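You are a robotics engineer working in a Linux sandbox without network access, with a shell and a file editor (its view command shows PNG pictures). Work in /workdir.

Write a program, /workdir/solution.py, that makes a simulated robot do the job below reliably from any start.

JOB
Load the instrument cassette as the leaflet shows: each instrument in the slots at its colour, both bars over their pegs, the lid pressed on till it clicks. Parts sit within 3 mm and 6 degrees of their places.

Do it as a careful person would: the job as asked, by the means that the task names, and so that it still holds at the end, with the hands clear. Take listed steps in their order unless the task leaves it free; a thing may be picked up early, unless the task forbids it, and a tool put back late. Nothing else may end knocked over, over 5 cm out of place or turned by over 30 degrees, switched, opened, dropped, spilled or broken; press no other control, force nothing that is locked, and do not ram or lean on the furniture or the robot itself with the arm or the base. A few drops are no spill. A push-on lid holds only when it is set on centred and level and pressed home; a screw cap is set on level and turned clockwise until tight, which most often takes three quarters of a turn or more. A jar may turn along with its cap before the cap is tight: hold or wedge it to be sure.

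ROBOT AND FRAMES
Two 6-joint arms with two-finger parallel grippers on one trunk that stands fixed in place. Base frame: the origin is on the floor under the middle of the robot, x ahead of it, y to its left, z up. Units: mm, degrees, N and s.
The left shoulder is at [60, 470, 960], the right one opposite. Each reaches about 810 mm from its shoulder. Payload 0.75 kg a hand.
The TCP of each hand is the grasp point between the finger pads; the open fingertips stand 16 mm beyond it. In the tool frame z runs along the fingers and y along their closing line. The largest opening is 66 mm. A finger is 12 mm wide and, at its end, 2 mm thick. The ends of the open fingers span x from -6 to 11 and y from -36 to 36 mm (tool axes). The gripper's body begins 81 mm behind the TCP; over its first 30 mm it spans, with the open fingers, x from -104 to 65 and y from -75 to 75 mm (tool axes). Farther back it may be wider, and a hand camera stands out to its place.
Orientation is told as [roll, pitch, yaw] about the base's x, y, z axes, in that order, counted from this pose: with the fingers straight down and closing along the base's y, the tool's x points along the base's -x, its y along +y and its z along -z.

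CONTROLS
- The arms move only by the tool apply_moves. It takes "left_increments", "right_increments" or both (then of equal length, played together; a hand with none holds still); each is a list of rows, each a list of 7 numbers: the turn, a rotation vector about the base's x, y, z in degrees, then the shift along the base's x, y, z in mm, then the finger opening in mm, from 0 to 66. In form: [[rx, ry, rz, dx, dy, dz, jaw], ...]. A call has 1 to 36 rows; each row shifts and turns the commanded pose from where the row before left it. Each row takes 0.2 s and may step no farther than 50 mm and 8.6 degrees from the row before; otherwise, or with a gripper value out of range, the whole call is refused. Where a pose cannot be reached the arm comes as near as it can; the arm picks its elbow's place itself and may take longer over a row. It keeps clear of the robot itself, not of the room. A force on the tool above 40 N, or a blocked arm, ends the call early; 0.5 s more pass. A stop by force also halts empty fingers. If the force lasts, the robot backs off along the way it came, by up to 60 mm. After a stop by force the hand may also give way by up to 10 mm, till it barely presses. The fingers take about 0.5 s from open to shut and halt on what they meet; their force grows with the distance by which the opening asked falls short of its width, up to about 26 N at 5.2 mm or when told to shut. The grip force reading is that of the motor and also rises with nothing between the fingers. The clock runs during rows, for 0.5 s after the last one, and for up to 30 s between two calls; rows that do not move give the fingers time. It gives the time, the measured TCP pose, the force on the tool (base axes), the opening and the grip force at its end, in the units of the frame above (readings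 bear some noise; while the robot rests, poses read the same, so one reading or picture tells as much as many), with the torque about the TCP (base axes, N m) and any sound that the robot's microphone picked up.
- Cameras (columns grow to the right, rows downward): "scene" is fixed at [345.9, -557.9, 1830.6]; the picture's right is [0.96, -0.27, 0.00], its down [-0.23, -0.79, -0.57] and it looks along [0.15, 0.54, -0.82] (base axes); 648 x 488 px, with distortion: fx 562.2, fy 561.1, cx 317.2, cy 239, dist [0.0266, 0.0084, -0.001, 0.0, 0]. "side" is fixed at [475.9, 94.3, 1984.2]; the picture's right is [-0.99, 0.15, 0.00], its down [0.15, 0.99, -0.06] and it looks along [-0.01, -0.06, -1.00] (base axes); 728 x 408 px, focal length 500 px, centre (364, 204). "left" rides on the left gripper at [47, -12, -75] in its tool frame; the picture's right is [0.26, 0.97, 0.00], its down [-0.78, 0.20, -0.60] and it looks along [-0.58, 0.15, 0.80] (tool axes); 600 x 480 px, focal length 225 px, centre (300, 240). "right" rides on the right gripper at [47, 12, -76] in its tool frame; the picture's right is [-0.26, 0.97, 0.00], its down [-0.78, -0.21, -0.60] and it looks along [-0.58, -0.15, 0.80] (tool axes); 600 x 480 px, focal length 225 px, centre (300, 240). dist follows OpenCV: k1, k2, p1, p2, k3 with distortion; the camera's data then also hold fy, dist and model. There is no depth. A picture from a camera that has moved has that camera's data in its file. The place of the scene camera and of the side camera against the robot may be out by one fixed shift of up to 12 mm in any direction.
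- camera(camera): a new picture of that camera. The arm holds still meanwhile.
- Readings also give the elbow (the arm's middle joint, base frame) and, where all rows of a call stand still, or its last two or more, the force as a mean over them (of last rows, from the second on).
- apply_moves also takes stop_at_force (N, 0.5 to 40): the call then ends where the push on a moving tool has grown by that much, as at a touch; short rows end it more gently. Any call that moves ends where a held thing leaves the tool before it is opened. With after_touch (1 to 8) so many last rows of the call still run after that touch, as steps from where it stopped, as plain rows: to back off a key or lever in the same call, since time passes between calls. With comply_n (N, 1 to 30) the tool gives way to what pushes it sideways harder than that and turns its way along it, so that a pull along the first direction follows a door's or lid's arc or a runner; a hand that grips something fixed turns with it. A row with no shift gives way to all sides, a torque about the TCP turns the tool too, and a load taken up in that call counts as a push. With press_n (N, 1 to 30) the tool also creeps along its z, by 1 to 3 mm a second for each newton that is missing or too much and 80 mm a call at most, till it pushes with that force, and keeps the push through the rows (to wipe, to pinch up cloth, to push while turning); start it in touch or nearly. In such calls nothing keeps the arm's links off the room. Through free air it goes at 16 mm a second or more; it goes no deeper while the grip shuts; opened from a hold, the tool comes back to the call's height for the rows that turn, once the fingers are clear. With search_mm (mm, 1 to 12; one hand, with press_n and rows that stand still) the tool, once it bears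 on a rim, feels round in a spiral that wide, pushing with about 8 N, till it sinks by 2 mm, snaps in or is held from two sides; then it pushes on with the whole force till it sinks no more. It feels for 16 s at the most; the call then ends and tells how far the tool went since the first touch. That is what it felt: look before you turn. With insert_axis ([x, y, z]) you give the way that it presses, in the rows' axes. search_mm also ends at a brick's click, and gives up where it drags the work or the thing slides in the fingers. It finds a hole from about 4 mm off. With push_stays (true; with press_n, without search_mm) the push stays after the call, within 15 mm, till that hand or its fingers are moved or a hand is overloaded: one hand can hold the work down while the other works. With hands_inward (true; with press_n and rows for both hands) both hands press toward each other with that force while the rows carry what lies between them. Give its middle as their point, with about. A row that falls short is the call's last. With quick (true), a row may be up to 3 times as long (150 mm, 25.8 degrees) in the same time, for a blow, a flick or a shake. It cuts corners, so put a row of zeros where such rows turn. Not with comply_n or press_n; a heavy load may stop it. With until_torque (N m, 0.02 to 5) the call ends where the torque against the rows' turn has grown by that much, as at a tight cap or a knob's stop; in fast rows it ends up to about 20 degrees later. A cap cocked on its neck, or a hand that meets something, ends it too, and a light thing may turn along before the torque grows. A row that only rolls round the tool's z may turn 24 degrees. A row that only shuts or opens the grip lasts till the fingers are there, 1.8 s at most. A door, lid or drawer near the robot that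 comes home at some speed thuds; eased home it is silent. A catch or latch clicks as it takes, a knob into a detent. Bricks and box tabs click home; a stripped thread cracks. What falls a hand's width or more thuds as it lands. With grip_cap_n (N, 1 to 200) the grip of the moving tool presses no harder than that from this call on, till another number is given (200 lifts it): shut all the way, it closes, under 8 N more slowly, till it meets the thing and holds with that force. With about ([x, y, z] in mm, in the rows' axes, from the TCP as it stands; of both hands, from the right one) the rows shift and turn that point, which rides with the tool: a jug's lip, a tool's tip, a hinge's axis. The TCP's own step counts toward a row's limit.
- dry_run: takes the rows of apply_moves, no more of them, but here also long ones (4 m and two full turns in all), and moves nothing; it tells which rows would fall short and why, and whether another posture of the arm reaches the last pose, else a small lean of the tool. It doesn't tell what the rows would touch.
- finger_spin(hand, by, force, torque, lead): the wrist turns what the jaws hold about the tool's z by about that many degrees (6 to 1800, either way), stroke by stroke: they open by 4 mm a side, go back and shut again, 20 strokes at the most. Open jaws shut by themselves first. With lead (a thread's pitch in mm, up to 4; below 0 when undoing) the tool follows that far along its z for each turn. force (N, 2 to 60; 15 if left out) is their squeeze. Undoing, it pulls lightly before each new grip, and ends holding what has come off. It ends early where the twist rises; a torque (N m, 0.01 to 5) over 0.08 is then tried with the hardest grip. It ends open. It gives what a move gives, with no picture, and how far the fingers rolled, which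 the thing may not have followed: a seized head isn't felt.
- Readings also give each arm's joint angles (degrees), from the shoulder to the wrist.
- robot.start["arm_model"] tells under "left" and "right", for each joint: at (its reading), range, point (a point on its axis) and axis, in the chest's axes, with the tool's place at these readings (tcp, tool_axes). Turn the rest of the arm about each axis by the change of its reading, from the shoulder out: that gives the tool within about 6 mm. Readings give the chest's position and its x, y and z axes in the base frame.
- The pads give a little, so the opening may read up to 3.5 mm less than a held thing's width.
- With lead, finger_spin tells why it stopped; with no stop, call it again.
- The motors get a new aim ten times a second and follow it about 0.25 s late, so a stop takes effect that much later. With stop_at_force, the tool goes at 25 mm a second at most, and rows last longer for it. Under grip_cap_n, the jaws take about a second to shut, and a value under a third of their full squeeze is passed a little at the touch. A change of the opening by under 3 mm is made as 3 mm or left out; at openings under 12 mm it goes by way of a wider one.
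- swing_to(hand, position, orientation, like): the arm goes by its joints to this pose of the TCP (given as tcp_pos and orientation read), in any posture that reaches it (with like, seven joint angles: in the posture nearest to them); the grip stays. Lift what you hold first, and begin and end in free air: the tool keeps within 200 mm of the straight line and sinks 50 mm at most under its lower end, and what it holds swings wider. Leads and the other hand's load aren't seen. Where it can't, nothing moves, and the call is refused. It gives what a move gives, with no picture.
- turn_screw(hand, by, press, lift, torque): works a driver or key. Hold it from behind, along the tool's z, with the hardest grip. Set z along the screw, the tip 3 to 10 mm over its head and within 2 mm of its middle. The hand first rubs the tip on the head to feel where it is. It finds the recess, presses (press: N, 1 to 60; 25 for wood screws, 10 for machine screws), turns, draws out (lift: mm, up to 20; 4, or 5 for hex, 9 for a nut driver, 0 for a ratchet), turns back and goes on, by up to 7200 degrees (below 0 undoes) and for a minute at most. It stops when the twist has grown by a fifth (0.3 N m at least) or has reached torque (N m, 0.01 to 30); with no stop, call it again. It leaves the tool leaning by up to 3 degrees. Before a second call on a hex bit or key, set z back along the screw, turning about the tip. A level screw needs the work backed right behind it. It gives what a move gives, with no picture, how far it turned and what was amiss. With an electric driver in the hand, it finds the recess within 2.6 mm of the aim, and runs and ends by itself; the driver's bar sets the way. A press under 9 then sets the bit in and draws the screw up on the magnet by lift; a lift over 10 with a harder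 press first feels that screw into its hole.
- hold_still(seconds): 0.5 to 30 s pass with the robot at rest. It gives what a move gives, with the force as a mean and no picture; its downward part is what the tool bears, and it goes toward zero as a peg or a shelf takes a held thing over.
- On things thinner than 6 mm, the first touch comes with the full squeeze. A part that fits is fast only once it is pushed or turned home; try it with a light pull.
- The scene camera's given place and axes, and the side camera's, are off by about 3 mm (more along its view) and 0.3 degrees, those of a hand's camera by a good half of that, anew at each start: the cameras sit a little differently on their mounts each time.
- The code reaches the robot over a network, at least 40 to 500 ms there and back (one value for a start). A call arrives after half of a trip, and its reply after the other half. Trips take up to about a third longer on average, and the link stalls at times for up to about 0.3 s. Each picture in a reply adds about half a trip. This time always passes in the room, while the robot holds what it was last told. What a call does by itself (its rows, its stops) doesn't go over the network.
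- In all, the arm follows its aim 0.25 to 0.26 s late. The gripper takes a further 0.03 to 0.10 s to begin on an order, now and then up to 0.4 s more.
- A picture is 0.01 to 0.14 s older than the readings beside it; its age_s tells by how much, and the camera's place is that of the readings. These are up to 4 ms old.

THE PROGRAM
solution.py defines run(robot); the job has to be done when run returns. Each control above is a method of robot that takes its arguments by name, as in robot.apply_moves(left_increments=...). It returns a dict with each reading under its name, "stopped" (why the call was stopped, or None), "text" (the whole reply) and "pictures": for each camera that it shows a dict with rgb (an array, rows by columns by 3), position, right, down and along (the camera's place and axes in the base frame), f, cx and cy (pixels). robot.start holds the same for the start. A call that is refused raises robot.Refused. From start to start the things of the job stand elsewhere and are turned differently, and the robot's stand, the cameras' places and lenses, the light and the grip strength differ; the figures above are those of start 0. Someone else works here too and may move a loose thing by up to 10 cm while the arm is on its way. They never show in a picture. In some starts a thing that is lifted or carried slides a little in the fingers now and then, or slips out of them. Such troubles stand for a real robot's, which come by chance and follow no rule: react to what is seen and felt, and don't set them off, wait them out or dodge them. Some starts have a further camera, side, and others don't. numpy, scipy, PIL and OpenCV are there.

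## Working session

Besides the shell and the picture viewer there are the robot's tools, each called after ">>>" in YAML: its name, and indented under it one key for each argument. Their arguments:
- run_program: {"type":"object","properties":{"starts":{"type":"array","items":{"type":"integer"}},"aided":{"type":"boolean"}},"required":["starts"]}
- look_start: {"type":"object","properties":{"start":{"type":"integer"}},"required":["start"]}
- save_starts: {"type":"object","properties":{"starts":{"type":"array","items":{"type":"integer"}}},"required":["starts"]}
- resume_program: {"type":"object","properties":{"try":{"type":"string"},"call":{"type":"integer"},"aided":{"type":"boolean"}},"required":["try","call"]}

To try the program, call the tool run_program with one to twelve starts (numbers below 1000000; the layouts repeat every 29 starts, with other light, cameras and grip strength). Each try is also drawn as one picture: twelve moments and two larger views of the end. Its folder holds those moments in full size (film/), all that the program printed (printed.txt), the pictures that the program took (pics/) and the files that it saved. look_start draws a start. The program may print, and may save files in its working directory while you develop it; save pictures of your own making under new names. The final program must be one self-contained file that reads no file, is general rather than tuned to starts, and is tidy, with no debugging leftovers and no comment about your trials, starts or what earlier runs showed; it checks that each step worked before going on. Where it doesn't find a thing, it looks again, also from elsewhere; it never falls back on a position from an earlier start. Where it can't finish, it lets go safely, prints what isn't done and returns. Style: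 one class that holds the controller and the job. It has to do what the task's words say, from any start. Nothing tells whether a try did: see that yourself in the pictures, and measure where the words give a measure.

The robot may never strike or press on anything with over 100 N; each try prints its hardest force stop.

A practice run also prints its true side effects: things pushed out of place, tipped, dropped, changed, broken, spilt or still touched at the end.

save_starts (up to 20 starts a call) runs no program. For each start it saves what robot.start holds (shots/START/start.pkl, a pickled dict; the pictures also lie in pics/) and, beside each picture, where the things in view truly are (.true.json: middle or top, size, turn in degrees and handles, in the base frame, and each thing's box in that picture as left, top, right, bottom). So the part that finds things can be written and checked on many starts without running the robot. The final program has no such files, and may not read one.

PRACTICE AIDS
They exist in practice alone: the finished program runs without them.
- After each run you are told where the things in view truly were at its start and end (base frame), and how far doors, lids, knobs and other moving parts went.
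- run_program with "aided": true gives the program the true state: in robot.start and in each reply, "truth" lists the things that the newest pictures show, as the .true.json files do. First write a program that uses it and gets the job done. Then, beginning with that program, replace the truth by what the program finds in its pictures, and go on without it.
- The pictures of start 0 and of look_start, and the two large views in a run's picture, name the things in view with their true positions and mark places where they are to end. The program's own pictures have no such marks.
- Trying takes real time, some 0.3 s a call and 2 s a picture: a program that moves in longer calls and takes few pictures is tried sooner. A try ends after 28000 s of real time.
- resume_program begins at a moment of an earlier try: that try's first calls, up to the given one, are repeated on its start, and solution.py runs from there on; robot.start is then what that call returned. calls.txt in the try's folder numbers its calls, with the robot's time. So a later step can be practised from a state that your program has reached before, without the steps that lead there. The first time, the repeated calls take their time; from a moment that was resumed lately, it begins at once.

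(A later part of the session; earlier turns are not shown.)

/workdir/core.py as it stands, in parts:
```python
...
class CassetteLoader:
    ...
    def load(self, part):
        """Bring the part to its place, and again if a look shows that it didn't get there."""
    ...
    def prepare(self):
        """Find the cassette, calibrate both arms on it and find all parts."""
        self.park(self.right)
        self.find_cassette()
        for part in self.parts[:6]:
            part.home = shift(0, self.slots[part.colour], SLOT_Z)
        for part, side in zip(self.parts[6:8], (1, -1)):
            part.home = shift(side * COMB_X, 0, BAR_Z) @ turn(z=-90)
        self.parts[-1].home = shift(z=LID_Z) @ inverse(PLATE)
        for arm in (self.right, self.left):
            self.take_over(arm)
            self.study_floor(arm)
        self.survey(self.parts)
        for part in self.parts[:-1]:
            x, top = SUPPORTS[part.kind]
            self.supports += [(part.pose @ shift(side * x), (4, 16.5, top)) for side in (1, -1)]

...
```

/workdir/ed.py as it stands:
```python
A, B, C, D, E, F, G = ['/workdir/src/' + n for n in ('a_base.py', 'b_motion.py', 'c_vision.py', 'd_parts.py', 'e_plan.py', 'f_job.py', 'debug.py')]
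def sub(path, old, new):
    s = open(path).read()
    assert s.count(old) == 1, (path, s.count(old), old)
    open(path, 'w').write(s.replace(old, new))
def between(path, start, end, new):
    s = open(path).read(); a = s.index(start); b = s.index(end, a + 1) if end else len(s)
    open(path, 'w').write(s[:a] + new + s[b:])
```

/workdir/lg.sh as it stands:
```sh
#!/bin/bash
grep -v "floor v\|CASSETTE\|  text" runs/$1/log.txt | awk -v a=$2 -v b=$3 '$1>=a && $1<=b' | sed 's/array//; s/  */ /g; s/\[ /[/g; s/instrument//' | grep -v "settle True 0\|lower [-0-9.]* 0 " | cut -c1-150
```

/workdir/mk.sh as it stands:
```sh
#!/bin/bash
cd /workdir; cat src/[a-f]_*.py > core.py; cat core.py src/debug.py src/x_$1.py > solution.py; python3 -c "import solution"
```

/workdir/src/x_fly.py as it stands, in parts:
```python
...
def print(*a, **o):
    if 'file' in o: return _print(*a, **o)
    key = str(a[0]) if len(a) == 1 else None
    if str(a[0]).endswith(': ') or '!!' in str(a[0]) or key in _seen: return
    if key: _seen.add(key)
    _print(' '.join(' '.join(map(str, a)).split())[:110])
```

>>> run_program:
  starts: [440,441,442,443,444,445,446,447]

```text
start 440: the program ran to its end; ended at 1413 s after 520 calls; force stops 0; side effects: none; picture: runs/052_start440/film.png
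truly, at the start (base frame, mm): blue mirror middle [432.0, 302.0, 925.0], turned -78.0 degrees; red explorer middle [398.0, 390.0, 925.0], turned -78.0 degrees; green scaler middle [431.0, 239.0, 925.0], turned -78.0 degrees; yellow excavator middle [405.0, 360.0, 925.0], turned -78.0 degrees; purple plugger middle [425.0, 269.0, 925.0], turned -78.0 degrees; orange burnisher middle [411.0, 329.0, 925.0], turned -78.0 degrees; retaining bar middle [559.0, 334.0, 921.0], turned -78.0 degrees; retaining bar middle [602.0, 139.0, 921.0], turned -78.0 degrees; cassette lid middle [526.0, -97.0, 922.0], turned -78.0 degrees; instrument cassette middle [459.0, 115.0, 927.0], turned -78.0 degrees; rumpled scrub top middle [609.0, 629.0, 944.0], its own corners (two of the hem, then the upper outer ends) [[637.0, 539.0, 903.0], [588.0, 635.0, 902.0], [752.0, 578.0, 912.0], [566.0, 549.0, 901.0]], the middle of its top edge [617.0, 744.0, 905.0], 12% lying open; instrument board middle [500.0, 112.0, 914.0], turned -78.0 degrees
truly, at the end (base frame, mm): blue mirror middle [459.0, 179.0, 926.0], turned -78.0 degrees; red explorer middle [451.0, 152.0, 926.0], turned -78.0 degrees; green scaler middle [455.0, 127.0, 926.0], turned -78.0 degrees; yellow excavator middle [462.0, 103.0, 926.0], turned -77.0 degrees; purple plugger middle [466.0, 78.0, 926.0], turned -78.0 degrees; orange burnisher middle [472.0, 54.0, 926.0], turned -77.0 degrees; retaining bar middle [491.0, 123.0, 936.0], turned -78.0 degrees; retaining bar middle [487.0, 115.0, 949.0], turned -77.0 degrees; cassette lid middle [526.0, -97.0, 922.0], turned -78.0 degrees; rumpled scrub top middle [609.0, 629.0, 944.0], its own corners (two of the hem, then the upper outer ends) [[637.0, 539.0, 903.0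], [588.0, 635.0, 902.0], [752.0, 578.0, 912.0], [566.0, 549.0, 901.0]], the middle of its top edge [617.0, 744.0, 905.0], 12% lying open; instrument cassette middle [458.0, 115.0, 927.0], turned -78.0 degrees; instrument board middle [500.0, 112.0, 914.0], turned -78.0 degrees
DROP ora [ -1. 157. 54. -0.] c132
ok ora [-0.1 0.1 -0.7] c117 p10
DROP pur [ -1. -19. 54. 0.] c176
ok pur [-1. -0.4 -0.6] c166 p10
DROP fir [ 41. 14. 55. -90.] c261
ok fir [-0.4 -0.1 -0.8] c244 p17
DROP sec [-26. -6. 60. -90.] c354
second bar: there is no way to get at it
FAILED sec [ 22.1 64.2 -24.5] c339 p53
giving up on the second bar
Not in place: second bar, lid

start 441: the program ran to its end; ended at 1035 s after 504 calls; force stops 0; side effects: none; picture: runs/052_start441/film.png
truly, at the start (base frame, mm): blue mirror middle [430.0, 292.0, 925.0], turned -80.0 degrees; red explorer middle [400.0, 381.0, 925.0], turned -80.0 degrees; green scaler middle [426.0, 228.0, 925.0], turned -80.0 degrees; yellow excavator middle [405.0, 351.0, 925.0], turned -80.0 degrees; purple plugger middle [421.0, 259.0, 925.0], turned -80.0 degrees; orange burnisher middle [410.0, 320.0, 925.0], turned -80.0 degrees; retaining bar middle [557.0, 318.0, 921.0], turned -80.0 degrees; retaining bar middle [591.0, 121.0, 921.0], turned -80.0 degrees; cassette lid middle [504.0, -111.0, 922.0], turned -80.0 degrees; instrument cassette middle [447.0, 103.0, 927.0], turned -80.0 degrees; instrument board middle [489.0, 98.0, 914.0], turned -80.0 degrees
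truly, at the end (base frame, mm): blue mirror middle [452.0, 167.0, 926.0], turned 100.0 degrees; red explorer middle [441.0, 140.0, 926.0], turned -80.0 degrees; green scaler middle [443.0, 115.0, 926.0], turned 100.0 degrees; yellow excavator middle [451.0, 90.0, 926.0], turned -80.0 degrees; purple plugger middle [455.0, 66.0, 926.0], turned -80.0 degrees; orange burnisher middle [458.0, 41.0, 926.0], turned -80.0 degrees; retaining bar middle [481.0, 108.0, 936.0], turned -80.0 degrees; retaining bar middle [415.0, 96.0, 936.0], turned -80.0 degrees; cassette lid middle [448.0, 103.0, 953.0], turned -80.0 degrees; rumpled scrub top middle [621.0, 610.0, 944.0], its own corners (two of the hem, then the upper outer ends) [[645.0, 519.0, 903.0], [601.0, 617.0, 902.0], [762.0, 553.0, 912.0], [574.0, 532.0, 901.0]], the middle of its top edge [635.0, 724.0, 905.0], 12% lying open; instrument cassette middle [448.0, 103.0, 927.0], turned -80.0 degrees; instrument board middle [489.0, 98.0, 914.0], turned -80.0 degrees
DROP gre [ 2. 70. 56. 1.] c65
ok gre [-1.9 -0.2 -0.7] c47 p10
DROP blu [ 2. 69. 56. -0.] c139
ok blu [-0.3 -0.4 1.5] c128 p10
DROP yel [-1. 53. 54. 0.] c242
ok yel [ 0.9 0.4 -0.6] c226 p10
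DROP fir [ 65. 56. 55. -90.] c300
ok fir [-0.6 0.3 -1.2] c283 p10
DROP sec [100. -2. 50. -90.] c360
ok sec [-0.4 0.1 -1.2] c343 p10
ok lid [0.9 0.3 0.1] c416 p10
The cassette is loaded and closed.

start 442: the program ran to its end; ended at 1072 s after 486 calls; force stops 0; side effects: none; picture: runs/052_start442/film.png
truly, at the start (base frame, mm): blue mirror middle [469.0, 217.0, 925.0], turned -86.0 degrees; red explorer middle [447.0, 308.0, 925.0], turned -86.0 degrees; green scaler middle [458.0, 154.0, 925.0], turned -86.0 degrees; yellow excavator middle [449.0, 278.0, 925.0], turned -86.0 degrees; purple plugger middle [456.0, 185.0, 925.0], turned -86.0 degrees; orange burnisher middle [452.0, 247.0, 925.0], turned -86.0 degrees; retaining bar middle [598.0, 231.0, 921.0], turned -86.0 degrees; retaining bar middle [613.0, 31.0, 921.0], turned -86.0 degrees; cassette lid middle [504.0, -191.0, 922.0], turned -86.0 degrees; instrument cassette middle [468.0, 28.0, 927.0], turned -86.0 degrees; instrument board middle [509.0, 19.0, 914.0], turned -86.0 degrees
truly, at the end (base frame, mm): blue mirror middle [477.0, 91.0, 926.0], turned -86.0 degrees; red explorer middle [464.0, 65.0, 926.0], turned 94.0 degrees; green scaler middle [467.0, 40.0, 926.0], turned -86.0 degrees; yellow excavator middle [468.0, 15.0, 926.0], turned -86.0 degrees; purple plugger middle [471.0, -10.0, 926.0], turned -86.0 degrees; orange burnisher middle [472.0, -35.0, 926.0], turned -86.0 degrees; retaining bar middle [501.0, 30.0, 936.0], turned -86.0 degrees; retaining bar middle [433.0, 25.0, 936.0], turned -86.0 degrees; cassette lid middle [468.0, 27.0, 953.0], turned -86.0 degrees; rumpled scrub top middle [690.0, 515.0, 944.0], its own corners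 (two of the hem, then the upper outer ends) [[705.0, 422.0, 903.0], [670.0, 524.0, 902.0], [824.0, 445.0, 912.0], [635.0, 442.0, 901.0]], the middle of its top edge [714.0, 628.0, 905.0], 12% lying open
DROP red [-2. 96. 57. -0.] c75
ok red [-0.2 0.2 -0.3] c63 p10
DROP pur [ -2. -33. 57. -0.] c170
ok pur [ 0.6 0. -1.1] c157 p10
DROP yel [ 3. -8. 56. 0.] c234
ok yel [ 0.3 0.3 -1.2] c220 p10
DROP fir [ 94. 108. 60. -90.] c284
ok fir [-0.3 -0.2 0. ] c270 p17
DROP lid [ 9. -126. 75. -90.] c426
ok lid [-0.2 -0.2 0.1] c411 p8
The cassette is loaded and closed.

start 443: the program ran to its end; ended at 1115 s after 522 calls; force stops 0; side effects: none; picture: runs/052_start443/film.png
truly, at the start (base frame, mm): blue mirror middle [464.0, 300.0, 925.0], turned -75.0 degrees; red explorer middle [426.0, 387.0, 925.0], turned -75.0 degrees; green scaler middle [466.0, 237.0, 925.0], turned -75.0 degrees; yellow excavator middle [434.0, 357.0, 925.0], turned -75.0 degrees; purple plugger middle [458.0, 267.0, 925.0], turned -75.0 degrees; orange burnisher middle [442.0, 327.0, 925.0], turned -75.0 degrees; retaining bar middle [589.0, 338.0, 921.0], turned -75.0 degrees; retaining bar middle [640.0, 144.0, 921.0], turned -75.0 degrees; cassette lid middle [574.0, -94.0, 922.0], turned -75.0 degrees; instrument cassette middle [498.0, 114.0, 927.0], turned -75.0 degrees; instrument board middle [540.0, 113.0, 914.0], turned -75.0 degrees
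truly, at the end (base frame, mm): blue mirror middle [504.0, 164.0, 926.0], turned -74.0 degrees; red explorer middle [495.0, 136.0, 926.0], turned -75.0 degrees; green scaler middle [502.0, 112.0, 926.0], turned -74.0 degrees; yellow excavator middle [510.0, 88.0, 926.0], turned 106.0 degrees; purple plugger middle [516.0, 63.0, 926.0], turned -74.0 degrees; orange burnisher middle [522.0, 40.0, 926.0], turned -74.0 degrees; retaining bar middle [539.0, 109.0, 936.0], turned -75.0 degrees; retaining bar middle [474.0, 91.0, 936.0], turned -74.0 degrees; cassette lid middle [506.0, 100.0, 953.0], turned -74.0 degrees; rumpled scrub top middle [627.0, 634.0, 944.0], its own corners (two of the hem, then the upper outer ends) [[659.0, 545.0, 903.0], [606.0, 640.0, 902.0], [772.0, 589.0, 912.0], [587.0, 552.0, 901.0]], the middle of its top edge [630.0, 749.0, 905.0], 12% lying open; instrument cassette middle [506.0, 100.0, 927.0], turned -75.0 degrees; instrument board middle [540.0, 113.0, 914.0], turned -75.0 degrees
DROP red [ 0. 98. 54. 0.] c72
ok red [-0.3 0.1 -0.5] c59 p10
DROP pur [ 1. 31. 56. 0.] c160
ok pur [0.6 0.6 0.6] c150 p10
DROP yel [ 2. 27. 57. -0.] c211
CASSETTE MOVED [ 4. -16.3 0. 0. 0. 0.7]
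ok yel [ 1. 0.1 -0.6] c198 p11
DROP fir [ 39. -12. 58. -89.] c274
ok fir [ 0.4 -0.1 -0.9] c259 p11
second bar: the left arm was stopped: stopped in row 7 (left hand): the held thing left the tool; the commande
ok sec [ 0.3 0.7 -1. ] c330 p10
DROP lid [ -5. -56. 76. -122.] c406
lid: the left arm was stopped: stopped in row 5 (left hand): the held thing left the tool; the commanded pose 
ok lid [-0.4 -0.1 0.1] c391 p16
The cassette is loaded and closed.

start 444: the program ran to its end; ended at 1743 s after 654 calls; force stops 0; side effects: none; picture: runs/052_start444/film.png
truly, at the start (base frame, mm): blue mirror middle [467.0, 216.0, 925.0], turned -97.0 degrees; red explorer middle [463.0, 310.0, 925.0], turned -97.0 degrees; green scaler middle [445.0, 156.0, 925.0], turned -97.0 degrees; yellow excavator middle [459.0, 279.0, 925.0], turned -97.0 degrees; purple plugger middle [449.0, 187.0, 925.0], turned -97.0 degrees; orange burnisher middle [456.0, 249.0, 925.0], turned -97.0 degrees; retaining bar middle [597.0, 206.0, 921.0], turned -97.0 degrees; retaining bar middle [574.0, 7.0, 921.0], turned -97.0 degrees; cassette lid middle [426.0, -191.0, 922.0], turned -97.0 degrees; instrument cassette middle [431.0, 30.0, 927.0], turned -97.0 degrees; instrument board middle [469.0, 14.0, 914.0], turned -97.0 degrees; folded scrub top middle [665.0, -490.0, 929.0], turned -95.0 degrees; folded scrub top middle [671.0, -486.0, 909.0], turned -98.0 degrees
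truly, at the end (base frame, mm): blue mirror middle [445.0, 87.0, 926.0], turned -94.0 degrees; red explorer middle [429.0, 64.0, 926.0], turned -94.0 degrees; green scaler middle [428.0, 39.0, 926.0], turned -94.0 degrees; yellow excavator middle [427.0, 14.0, 926.0], turned -94.0 degrees; purple plugger middle [424.0, -12.0, 926.0], turned 86.0 degrees; orange burnisher middle [424.0, -37.0, 926.0], turned -93.0 degrees; retaining bar middle [461.0, 23.0, 936.0], turned -94.0 degrees; retaining bar middle [392.0, 28.0, 936.0], turned -94.0 degrees; cassette lid middle [427.0, 26.0, 953.0], turned -94.0 degrees; folded scrub top middle [665.0, -490.0, 929.0], turned -95.0 degrees; folded scrub top middle [671.0, -486.0, 909.0], turned -98.0 degrees; rumpled scrub top middle [740.0, 468.0, 944.0], its own corners (two of the hem, then the upper outer ends) [[737.0, 374.0, 903.0], [722.0, 481.0, 902.0], [859.0, 373.0, 912.0], [673.0, 406.0, 901.0]], the middle of its top edge [785.0, 574.0, 905.0], 12% lying open
DROP gre [ 1. 42. 58. -0.] c51
CASSETTE MOVED [ 4.7 -10. 0. 0. 0. 0.2]
green instrument: it isn't in the hand as it should be
CASSETTE MOVED [ 0.5 4.8 0. 0. 0. -0.3]
CASSETTE MOVED [ 4.6 -8.5 0. 0. 0. -0.2]
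ok gre [-0.1 0.2 -0.9] c41 p18
DROP blu [ 6. 62. 58. 0.] c196
ok blu [-0.9 -0.2 -0.7] c183 p10
DROP ora [ 4. -16. 54. -0.] c240
ok ora [ 1.3 -0.1 -0.8] c229 p10
DROP pur [ 2. 56. 62. -0.] c296
ok pur [-0.4 -0.6 -1.2] c285 p10
ok fir [ 0.3 0.1 -0.5] c356 p6
DROP sec [ 41. -7. 57. -90.] c411
CASSETTE MOVED [-4. -4.8 0. 0. 0. 2.9]
second bar: a pose is out of the left arm's reach
second bar: the fingers didn't get hold of it
ok sec [ 0.1 -0.5 -1.1] c396 p31
The cassette is loaded and closed.

start 445: the program ran to its end; ended at 859 s after 431 calls; force stops 0; side effects: none; picture: runs/052_start445/film.png
truly, at the start (base frame, mm): blue mirror middle [497.0, 228.0, 925.0], turned -93.0 degrees; red explorer middle [488.0, 321.0, 925.0], turned -93.0 degrees; green scaler middle [479.0, 167.0, 925.0], turned -93.0 degrees; yellow excavator middle [486.0, 290.0, 925.0], turned -93.0 degrees; purple plugger middle [481.0, 198.0, 925.0], turned -93.0 degrees; orange burnisher middle [485.0, 259.0, 925.0], turned -93.0 degrees; retaining bar middle [628.0, 224.0, 921.0], turned -93.0 degrees; retaining bar middle [616.0, 24.0, 921.0], turned -93.0 degrees; cassette lid middle [478.0, -182.0, 922.0], turned -93.0 degrees; instrument cassette middle [471.0, 40.0, 927.0], turned -93.0 degrees; instrument board middle [511.0, 26.0, 914.0], turned -93.0 degrees
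truly, at the end (base frame, mm): blue mirror middle [492.0, 86.0, 926.0], turned -93.0 degrees; red explorer middle [476.0, 61.0, 926.0], turned 87.0 degrees; green scaler middle [475.0, 37.0, 926.0], turned -93.0 degrees; yellow excavator middle [473.0, 12.0, 926.0], turned -93.0 degrees; purple plugger middle [473.0, -13.0, 926.0], turned -93.0 degrees; orange burnisher middle [471.0, -38.0, 926.0], turned -93.0 degrees; retaining bar middle [509.0, 23.0, 936.0], turned -93.0 degrees; retaining bar middle [441.0, 26.0, 936.0], turned -93.0 degrees; cassette lid middle [475.0, 24.0, 953.0], turned -93.0 degrees; folded scrub top middle [733.0, -467.0, 929.0], turned -92.0 degrees; folded scrub top middle [738.0, -463.0, 909.0], turned -95.0 degrees
DROP gre [-1. 39. 57. -0.] c46
CASSETTE MOVED [ 5. -15.7 0. 0. 0. 0.6]
ok gre [ 0.1 -0.6 -1.2] c35 p11
DROP red [ 3. 152. 59. 0.] c102
ok red [-0.3 -0.6 -1.2] c91 p10
DROP ora [ 2. 136. 57. 0.] c171
ok ora [-1. -0.2 0.2] c161 p10
DROP yel [ 3. 60. 57. 0.] c247
ok yel [-1.1 0. -1.4] c235 p10
DROP lid [ 12. -148. 73. -90.] c375
ok lid [ 0.2 -0.3 0.1] c360 p8
The cassette is loaded and closed.

start 446: the program ran to its end; ended at 1275 s after 614 calls; force stops 0; side effects: none; picture: runs/052_start446/film.png
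truly, at the start (base frame, mm): blue mirror middle [501.0, 320.0, 925.0], turned -83.0 degrees; red explorer middle [476.0, 411.0, 925.0], turned -83.0 degrees; green scaler middle [493.0, 257.0, 925.0], turned -83.0 degrees; yellow excavator middle [479.0, 380.0, 925.0], turned -83.0 degrees; purple plugger middle [490.0, 288.0, 925.0], turned -83.0 degrees; orange burnisher middle [483.0, 349.0, 925.0], turned -83.0 degrees; retaining bar middle [630.0, 339.0, 921.0], turned -83.0 degrees; retaining bar middle [653.0, 140.0, 921.0], turned -83.0 degrees; cassette lid middle [553.0, -86.0, 922.0], turned -83.0 degrees; instrument cassette middle [508.0, 131.0, 927.0], turned -83.0 degrees; instrument board middle [549.0, 124.0, 914.0], turned -83.0 degrees
truly, at the end (base frame, mm): blue mirror middle [507.0, 182.0, 926.0], turned -79.0 degrees; red explorer middle [496.0, 155.0, 926.0], turned -80.0 degrees; green scaler middle [501.0, 131.0, 926.0], turned -80.0 degrees; yellow excavator middle [505.0, 105.0, 926.0], turned -80.0 degrees; purple plugger middle [511.0, 81.0, 926.0], turned -79.0 degrees; orange burnisher middle [516.0, 57.0, 926.0], turned -80.0 degrees; retaining bar middle [537.0, 125.0, 936.0], turned -80.0 degrees; retaining bar middle [470.0, 112.0, 936.0], turned -80.0 degrees; cassette lid middle [504.0, 118.0, 953.0], turned -80.0 degrees; instrument cassette middle [504.0, 118.0, 927.0], turned -80.0 degrees; instrument board middle [549.0, 124.0, 914.0], turned -84.0 degrees; rumpled scrub top middle [710.0, 627.0, 944.0], its own corners (two of the hem, then the upper outer ends) [[729.0, 535.0, 903.0], [690.0, 635.0, 902.0], [847.0, 562.0, 912.0], [659.0, 552.0, 901.0]], the middle of its top edge [730.0, 740.0, 905.0], 12%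 lying open
DROP blu [ 1. 140. 59. 0.] c113
ok blu [-0.9 -0.4 1. ] c102 p10
DROP ora [ 0. 28. 57. 0.] c168
CASSETTE MOVED [ 4. -14. 0. 0. 0. 0.4]
orange instrument: the fingers didn't get hold of it
ok ora [ 1.1 0.2 -0.4] c152 p17
DROP fir [ 84. 71. 60. -90.] c332
ok fir [-0.3 0.5 -1.3] c318 p10
DROP sec [ 68. -15. 54. -89.] c398
CASSETTE MOVED [ -4. -13.1 0. 0. 0. 3.9]
second bar: the fingers didn't get hold of it
ok sec [-0.3 0.4 -1.7] c381 p17
DROP lid [ 6. -155. 78. -100.] c525
ok lid [-1.2 -1.1 -0.4] c503 p13
The cassette is loaded and closed.

start 447: the program ran to its end; ended at 948 s after 486 calls; force stops 0; side effects: none; picture: runs/052_start447/film.png
truly, at the start (base frame, mm): blue mirror middle [466.0, 233.0, 925.0], turned -93.0 degrees; red explorer middle [457.0, 327.0, 925.0], turned -93.0 degrees; green scaler middle [448.0, 172.0, 925.0], turned -93.0 degrees; yellow excavator middle [455.0, 296.0, 925.0], turned -93.0 degrees; purple plugger middle [449.0, 203.0, 925.0], turned -93.0 degrees; orange burnisher middle [453.0, 265.0, 925.0], turned -93.0 degrees; retaining bar middle [596.0, 230.0, 921.0], turned -93.0 degrees; retaining bar middle [585.0, 30.0, 921.0], turned -93.0 degrees; cassette lid middle [447.0, -176.0, 922.0], turned -93.0 degrees; instrument cassette middle [440.0, 45.0, 927.0], turned -93.0 degrees; instrument board middle [479.0, 31.0, 914.0], turned -93.0 degrees
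truly, at the end (base frame, mm): blue mirror middle [459.0, 107.0, 926.0], turned -94.0 degrees; red explorer middle [443.0, 83.0, 926.0], turned -94.0 degrees; green scaler middle [441.0, 58.0, 926.0], turned -94.0 degrees; yellow excavator middle [439.0, 34.0, 926.0], turned -93.0 degrees; purple plugger middle [438.0, 8.0, 926.0], turned -93.0 degrees; orange burnisher middle [437.0, -17.0, 926.0], turned -94.0 degrees; retaining bar middle [474.0, 44.0, 936.0], turned -94.0 degrees; retaining bar middle [406.0, 48.0, 936.0], turned -94.0 degrees; cassette lid middle [440.0, 46.0, 953.0], turned -94.0 degrees; folded scrub top middle [703.0, -461.0, 929.0], turned -92.0 degrees; rumpled scrub top middle [725.0, 499.0, 944.0], its own corners (two of the hem, then the upper outer ends) [[727.0, 405.0, 903.0], [706.0, 511.0, 902.0], [849.0, 412.0, 912.0], [661.0, 434.0, 901.0]], the middle of its top edge [763.0, 608.0, 905.0], 12% lying open; folded scrub top middle [708.0, -457.0, 909.0], turned -95.0 degrees; instrument cassette middle [440.0, 46.0, 927.0], turned -94.0 degrees
DROP gre [ 1. 71. 55. -0.] c49
ok gre [-0.4 -0.5 0.8] c35 p10
DROP pur [ 1. 3. 58. 0.] c185
ok pur [0.9 0.2 0.3] c174 p10
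DROP yel [ 2. 185. 56. 0.] c239
ok yel [-0.5 0.1 -0.5] c225 p10
DROP fir [112. 135. 55. -90.] c294
ok fir [-0.3 -0.1 -0.8] c274 p17
ok sec [ 0.1 0.2 -0.7] c376 p6
DROP lid [ 10. -127. 74. -90.] c436
ok lid [-0.2 -0.1 0.2] c421 p8
The cassette is loaded and closed.
```

```bash
cd /workdir && python3 - <<'E'
import cv2,json,glob,numpy as np
a=cv2.imread('start0/pics/000_side.png'); b=cv2.imread('start0/pics/000_scene.png'); print(a.shape,b.shape)
h=max(a.shape[0],b.shape[0]); cv2.imwrite('v/a.png',cv2.resize(np.hstack([cv2.copyMakeBorder(i,0,h-i.shape[0],0,0,0) for i in (a,b)]),None,fx=1.4,fy=1.4,interpolation=cv2.INTER_CUBIC))
for t in json.load(open(glob.glob('shots/0/pics/000_side.true.json')[0]))['things']:
    if 'bar' in t['name'] or 'cassette' in t['name']: print(t)
E
```

```text
(408, 728, 3) (488, 648, 3)
{'name': 'retaining bar', 'centre': [616.0, 249.0, 921.0], 'size': [176.0, 14.0, 10.0], 'yaw': -86.0, 'tilt': 0, 'foot_top_z': [916.0, 926.0], 'box': [297, 275, 321, 360]}
{'name': 'retaining bar', 'centre': [629.0, 49.0, 921.0], 'size': [176.0, 14.0, 10.0], 'yaw': -86.0, 'tilt': 0, 'foot_top_z': [916.0, 926.0], 'box': [277, 183, 301, 265]}
{'name': 'cassette lid', 'centre': [471.0, -205.0, 920.0], 'size': [190.0, 186.0, 28.0], 'yaw': -83.0, 'tilt': 3, 'foot_top_z': [899.0, 940.0], 'box': [292, 45, 398, 149]}
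{'name': 'instrument cassette', 'centre': [484.0, 46.0, 927.0], 'size': [190.0, 186.0, 38.0], 'yaw': -86.0, 'tilt': 0, 'foot_top_z': [908.0, 946.0], 'box': [303, 158, 410, 267]}
```

View /workdir/v/a.png

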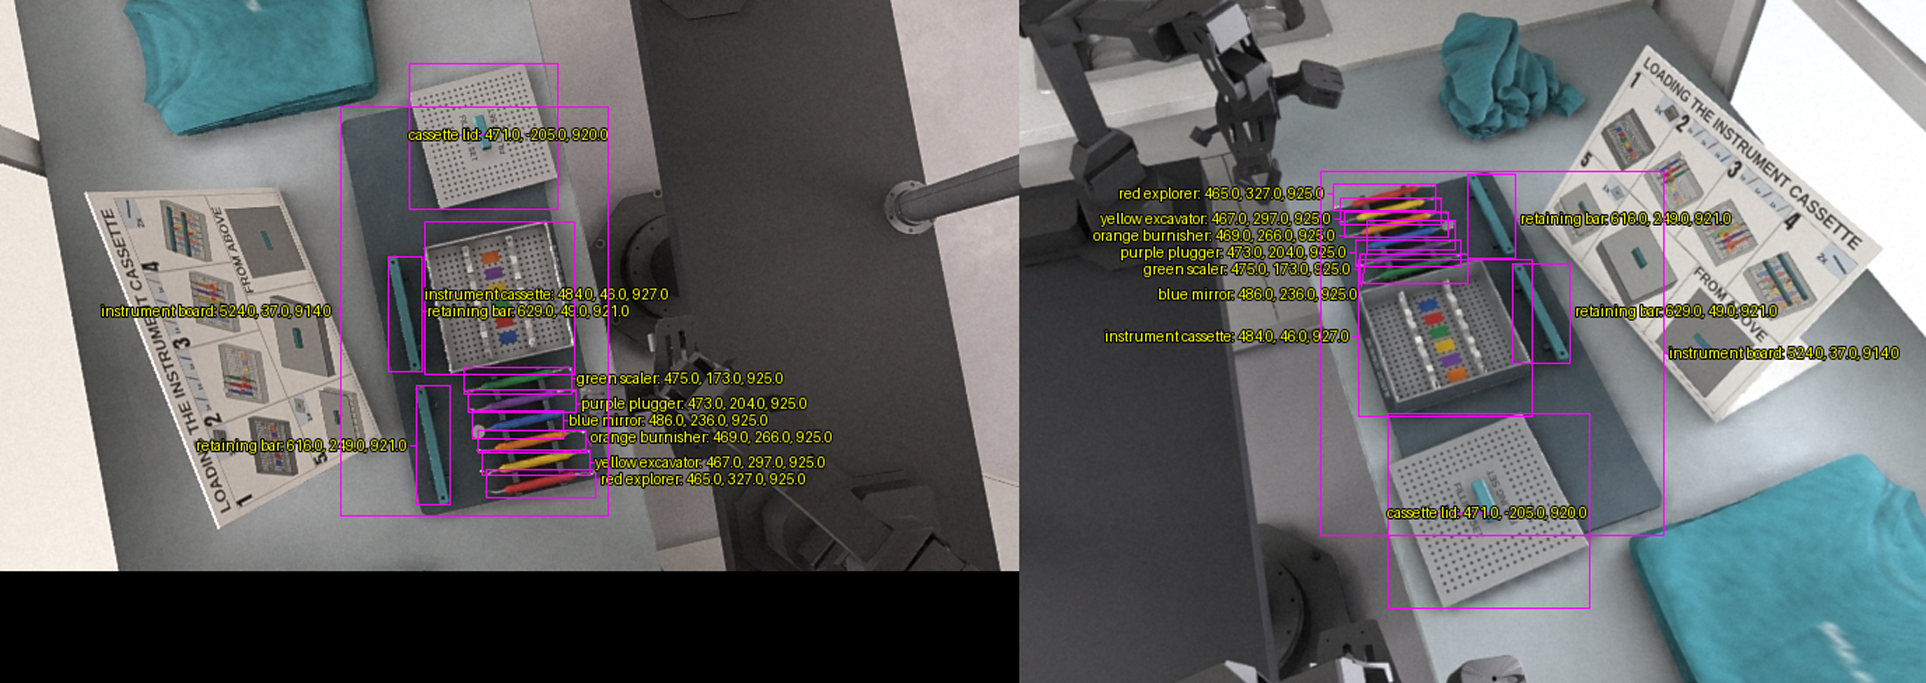

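```bash
cd /workdir && ./mk.sh job && python3 t3.py $(seq 0 28) > v/old.txt 2>&1; python3 - <<'E'
from ed import *
sub(F, "zip(self.parts[6:8], (1, -1))", "zip(self.parts[6:8], (-1, 1))")
E
./mk.sh job && python3 t3.py $(seq 0 28) > v/new.txt 2>&1; wc -l v/new.txt; diff v/old.txt v/new.txt | cut -c1-200; grep -c "\[" v/new.txt; grep -B12 "^[0-9 ]*$" /dev/null; for r in 052_start444 051_start435; do n=$(grep "CASSETTE MOVED" runs/$r/log.txt | tail -30 | awk '{print $1}' | tr '\n' ' '); echo $n; done; ./lg.sh 052_start444 411 520 | grep -v "settle\|lower"
```

```text
29 v/new.txt
1c1
< 0 gre:l l22 r-0 s-0 o0 j23 | pur:l l36 r-0 s-0 o0 j23 | fir:l l41 r-0 s-0 o20 j26 | sec:l l45 r-0 s8 o-66 j27 | lid:l l31 r-6 s-0 o0 j28 H-90
---
> 0 gre:l l22 r-0 s-0 o0 j23 | pur:l l36 r-0 s-0 o0 j23 | fir:l l30 r-0 s-0 o20 j26 | sec:l l45 r-0 s8 o-66 j27 | lid:l l31 r-6 s-0 o0 j28 H-90
8,9c8,9
< 7 gre:l l22 r-0 s-0 o0 j23 | ora:l l36 r-0 s-0 o0 j23 | pur:l l36 r-0 s-0 o0 j23 | fir:l l41 r-0 s-0 o20 j26 | sec:l l46 r-13 s-0 o-25 j24 | lid:r l41 r-0 s0 o-0 j27 H-90
< 8 gre:l l22 r-0 s-0 o0 j23 | ora:l l31 r6 s-0 o0 j24 | fir:l l41 r-0 s-0 o20 j26 | sec:l l45 r-6 s-0 o20 j27 | lid:r l45 r6 s-8 o-0 j29 STAGE[ -21.6 -126.9]
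---
> 7 gre:l l22 r-0 s-0 o0 j23 | ora:l l36 r-0 s-0 o0 j23 | pur:l l36 r-0 s-0 o0 j23 | fir:l l30 r-0 s-0 o20 j26 | sec:l l46 r-13 s-0 o-25 j24 | lid:r l41 r-0 s0 o-0 j27 H-90
> 8 gre:l l22 r-0 s-0 o0 j23 | ora:l l31 r6 s-0 o0 j24 | fir:l l30 r-0 s-0 o20 j26 | sec:l l45 r-6 s-0 o20 j27 | lid:r l45 r6 s-8 o-0 j29 STAGE[ -21.6 -126.9]
14c14
< 13 gre:l l22 r-0 s-0 o0 j23 | fir:l l48 r-20 s8 o0 j30 | sec:r l41 r6 s-8 o-66 j28 | lid:r l36 r-0 s0 o-0 j27 H-90
---
> 13 gre:l l22 r-0 s-0 o0 j23 | fir:l l43 r-13 s16 o20 j30 | sec:r l41 r6 s-8 o-66 j28 | lid:r l36 r-0 s0 o-0 j27 H-90
18c18
< 17 gre:l l22 r-0 s-0 o0 j23 | fir:l l38 r-13 s8 o0 j29 | sec:l l45 r-0 s24 o-78 j30 STAGE[ 42.4 -45. ] | sec:l l41 r-0 s-0 o20 j26 | lid:r l45 r-0 s0 o-0 j27 H-90
---
> 17 gre:l l22 r-0 s-0 o0 j23 | fir:l l32 r-13 s8 o0 j29 | sec:l l45 r-0 s24 o-78 j30 STAGE[ 42.4 -45. ] | sec:l l41 r-0 s-0 o20 j26 | lid:r l45 r-0 s0 o-0 j27 H-90
24,25c24,25
< 23 gre:l l22 r-0 s-0 o0 j23 | ora:l l31 r6 s-0 o0 j24 | fir:l l45 r-6 s16 o20 j29 | sec:l l45 r-6 s24 o-78 j24 STAGE[ 42.4 -45. ] | sec:l l30 r-0 s-0 o20 j26 | lid:r l45 r-0 s0 o-0 j27 STAGE[ -41.6 
< 24 gre:l l22 r-0 s-0 o0 j23 | ora:l l36 r-0 s-0 o0 j23 | pur:l l36 r-0 s-0 o0 j23 | fir:l l46 r-13 s8 o0 j29 | sec:r l41 r6 s-24 o-66 j24 | lid:r l41 r-0 s0 o-0 j27 H-90
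---
> 23 gre:l l22 r-0 s-0 o0 j23 | ora:l l31 r6 s-0 o0 j24 | fir:l l45 r-6 s16 o20 j29 | sec:l l45 r-6 s24 o-78 j24 STAGE[ 42.4 -45. ] | sec:l l45 r-0 s-0 o20 j26 | lid:r l45 r-0 s0 o-0 j27 STAGE[ -41.6 
> 24 gre:l l22 r-0 s-0 o0 j23 | ora:l l36 r-0 s-0 o0 j23 | pur:l l36 r-0 s-0 o0 j23 | fir:l l43 r-13 s8 o20 j29 | sec:r l41 r6 s-24 o-66 j24 | lid:r l41 r-0 s0 o-0 j27 H-90
28c28
< 27 gre:l l22 r-0 s-0 o0 j23 | fir:l l41 r-0 s-0 o20 j26 | fir:l l41 r-0 s-0 o20 j26 | sec:l l45 r-0 s-0 o20 j26 | lid:r l36 r-0 s0 o-0 j27 H-90
---
> 27 gre:l l22 r-0 s-0 o0 j23 | fir:l l41 r-0 s-0 o20 j26 | sec:l l45 r-0 s-0 o20 j26 | lid:r l36 r-0 s0 o-0 j27 H-90
11
39 41 43 73 113 127 231 248 375 396 436 441 450 459 491 518 536 564
262 285 294 320 329 346 366 436 493 503
411 DROP sec [41. -7. 57. -90.] c411
412 jaw 0 0.0 22.3
414 jaw 7.0 6.0 0.0
422 spot v80 second bar [112.7 1.3 0.2 0. -0. -92.8] ((215, 175, 340, -0.65, 1), ([1.14, 1.97]))
426 spot v82+ second bar [113.7 1.6 -2. 4.5 -0. -92.8] ((603, 238, 337, -0.82, 1), ([3.06, -2.58]))
426 NO PLAN second bar 83.3
429 jaw 0 2.8 28.8
432 jaw 10.0 10.2 0.0
436 PLAN second bar left z [0.66 0.01 -0.75] y [0.14 -0.98 0.1 ] off -78.0 jaw 28.1 goal [42.4 42.4 37.5 0. 0. -45. ] 36.5
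441 spot v84 second bar [120.3 -9.5 -0.3 0. 0. -95.9] ((321, 307, 333, 0.2, 1), ([0.94, -0.91]))
443 jaw 43.0 43.0 0.0
450 spot v85 second bar [120.6 -8.6 3.3 0. 0. -95.9] ((258, 250, 306, -1.93, 0), ([2.45, -2.08]))
454 spot v87+ second bar [120.7 -9.2 -1.3 3.2 0. -95.9] ((634, 228, 340, -0.93, 1), ([1.31, -0.27]))
454 PLAN second bar left z [0.7 0.1 -0.71] y [0.14 -0.99 -0. ] off -78.0 jaw 27.2 goal [42.4 42.4 37.5 0. 0. -45. ] 33.8
459 spot v88 second bar [120.2 -11.1 -1.5 -0. -0. -95.9] ((315, 309, 340, 0.3, 1), ([-0.25, -0.57]))
461 spot v89 second bar [120.3 -9.9 -1.5 0. 0. -95.9] ((265, 250, 266, 0.33, 0), ([1.22, -0.6 ]))
484 jaw 33.9 33.8 0.0
491 spot v90 second bar [120.7 -8.8 2.6 0. 0. -95.9] ((256, 245, 340, -1.87, 0), ([2.17, -1.24]))
495 spot v92+ second bar [121.1 -9.1 -1.2 5.7 0. -95.9] ((632, 227, 337, -0.83, 1), ([2.39, -0.47]))
495 PLAN second bar left z [0.66 0.01 -0.75] y [0.14 -0.98 0.1 ] off -78.0 jaw 28.1 goal [42.4 42.4 37.5 0. 0. -45. ] 44.6
500 spot v93 second bar [120.3 -10. -0.7 0. 0. -95.9] ((326, 314, 340, 0.19, 1), ([0.91, -0.92]))
502 jaw 42.9 43.0 0.2
509 spot v94 second bar [121.6 -10.9 -1. 0. 0. -95.9] ((207, 204, 227, -1.94, 0), ([2.58, 0.34]))
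513 spot v96+ second bar [121.4 -8.7 -2.2 0. 0. -95.9] ((622, 222, 337, -0.84, 1), ([3.22, -0.98]))
513 PLAN second bar left z [0.65 0.09 -0.75] y [0.14 -0.99 -0. ] off -78.0 jaw 27.2 goal [42.4 42.4 37.5 0. 0. -45. ] 34.8
518 spot v97 second bar [120.2 -9.7 -0.6 -0. 0. -95.9] ((323, 311, 334, 0.16, 1), ([0.7 , -1.18]))
520 spot v98 second bar [120.3 -9.3 -0.6 -0. 0. -95.9] ((255, 242, 256, 0.24, 0), ([-0.57, -0.95]))
```

```bash
cd /workdir && cat final.sh mk.sh && ls && ls src && wc -l src/* && ./final.sh && wc solution.py
```

```text
#!/bin/bash
cd /workdir; cat src/[a-f]_*.py > core.py
grep -v 'self\.last_holes\|self\.last_floor\|self\.last_fit\|self\.free_fit' core.py > solution.py
printf '\n\ndef run(robot):\n    CassetteLoader(robot).run()\n' >> solution.py
python3 -c "import solution"
#!/bin/bash
cd /workdir; cat src/[a-f]_*.py > core.py; cat core.py src/debug.py src/x_$1.py > solution.py; python3 -c "import solution"
c1.py
c2.py
c3.py
c4.py
c5.py
c6.py
c7.py
core.py
core_old.py
dev.py
e1.py
e10.py
e11.py
e12.py
e13.py
e14.py
e2.py
e3.py
e4.py
e5.py
e6.py
e7.py
e8.py
e9.py
ed.py
final.sh
final_v1.py
grid.py
harness.py
k1.py
k2.py
k3.py
kin.py
lay.py
lg.sh
low.pkl
m3.pkl
m3.py
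mk.sh
mlog.py
mock.py
mont.py
off.py
old
p1.py
p2.py
p3.py
p4.py
p5.py
pics
runs
s1.py
s2.py
s3.py
s4.py
s5.py
s6.py
s7.py
s8.py
s9.py
shots
solution.py
src
src_v1
src_v2
src_v3
src_v4
src_v5
src_v6
src_v7
start0
t1.py
t2.py
t3.py
t4.py
t5.py
u1.py
u10.py
u11.py
u12.py
u13.py
u14.py
u15.py
u16.py
u17.py
u18.py
u19.py
u2.py
u20.py
u21.py
u22.py
u23.py
u24.py
u25.py
u26.py
u27.py
u28.py
u29.py
u3.py
u30.py
u31.py
u32.py
u33.py
u34.py
u35.py
u36.py
u37.py
u38.py
u39.py
u4.py
u40.py
u41.py
u42.py
u43.py
u44.py
u45.py
u46.py
u47.py
u5.py
u6.py
u7.py
u8.py
u9.py
v
a_base.py
b_motion.py
c_vision.py
d_parts.py
debug.py
e_plan.py
f_job.py
x_bars.py
x_chaos.py
x_close.py
x_data.py
x_fault.py
x_fly.py
x_fric.py
x_job.py
x_low.py
x_rep.py
x_res.py
x_room.py
x_stack.py
x_stair.py
x_tip.py
   212 src/a_base.py
   227 src/b_motion.py
   231 src/c_vision.py
   190 src/d_parts.py
    94 src/debug.py
   191 src/e_plan.py
   376 src/f_job.py
    54 src/x_bars.py
    24 src/x_chaos.py
     9 src/x_close.py
    27 src/x_data.py
     8 src/x_fault.py
    40 src/x_fly.py
    55 src/x_fric.py
     3 src/x_job.py
    19 src/x_low.py
    61 src/x_rep.py
     7 src/x_res.py
     4 src/x_room.py
    22 src/x_stack.py
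    18 src/x_stair.py
     9 src/x_tip.py
  1881 total
 1427  8966 74629 solution.py
```

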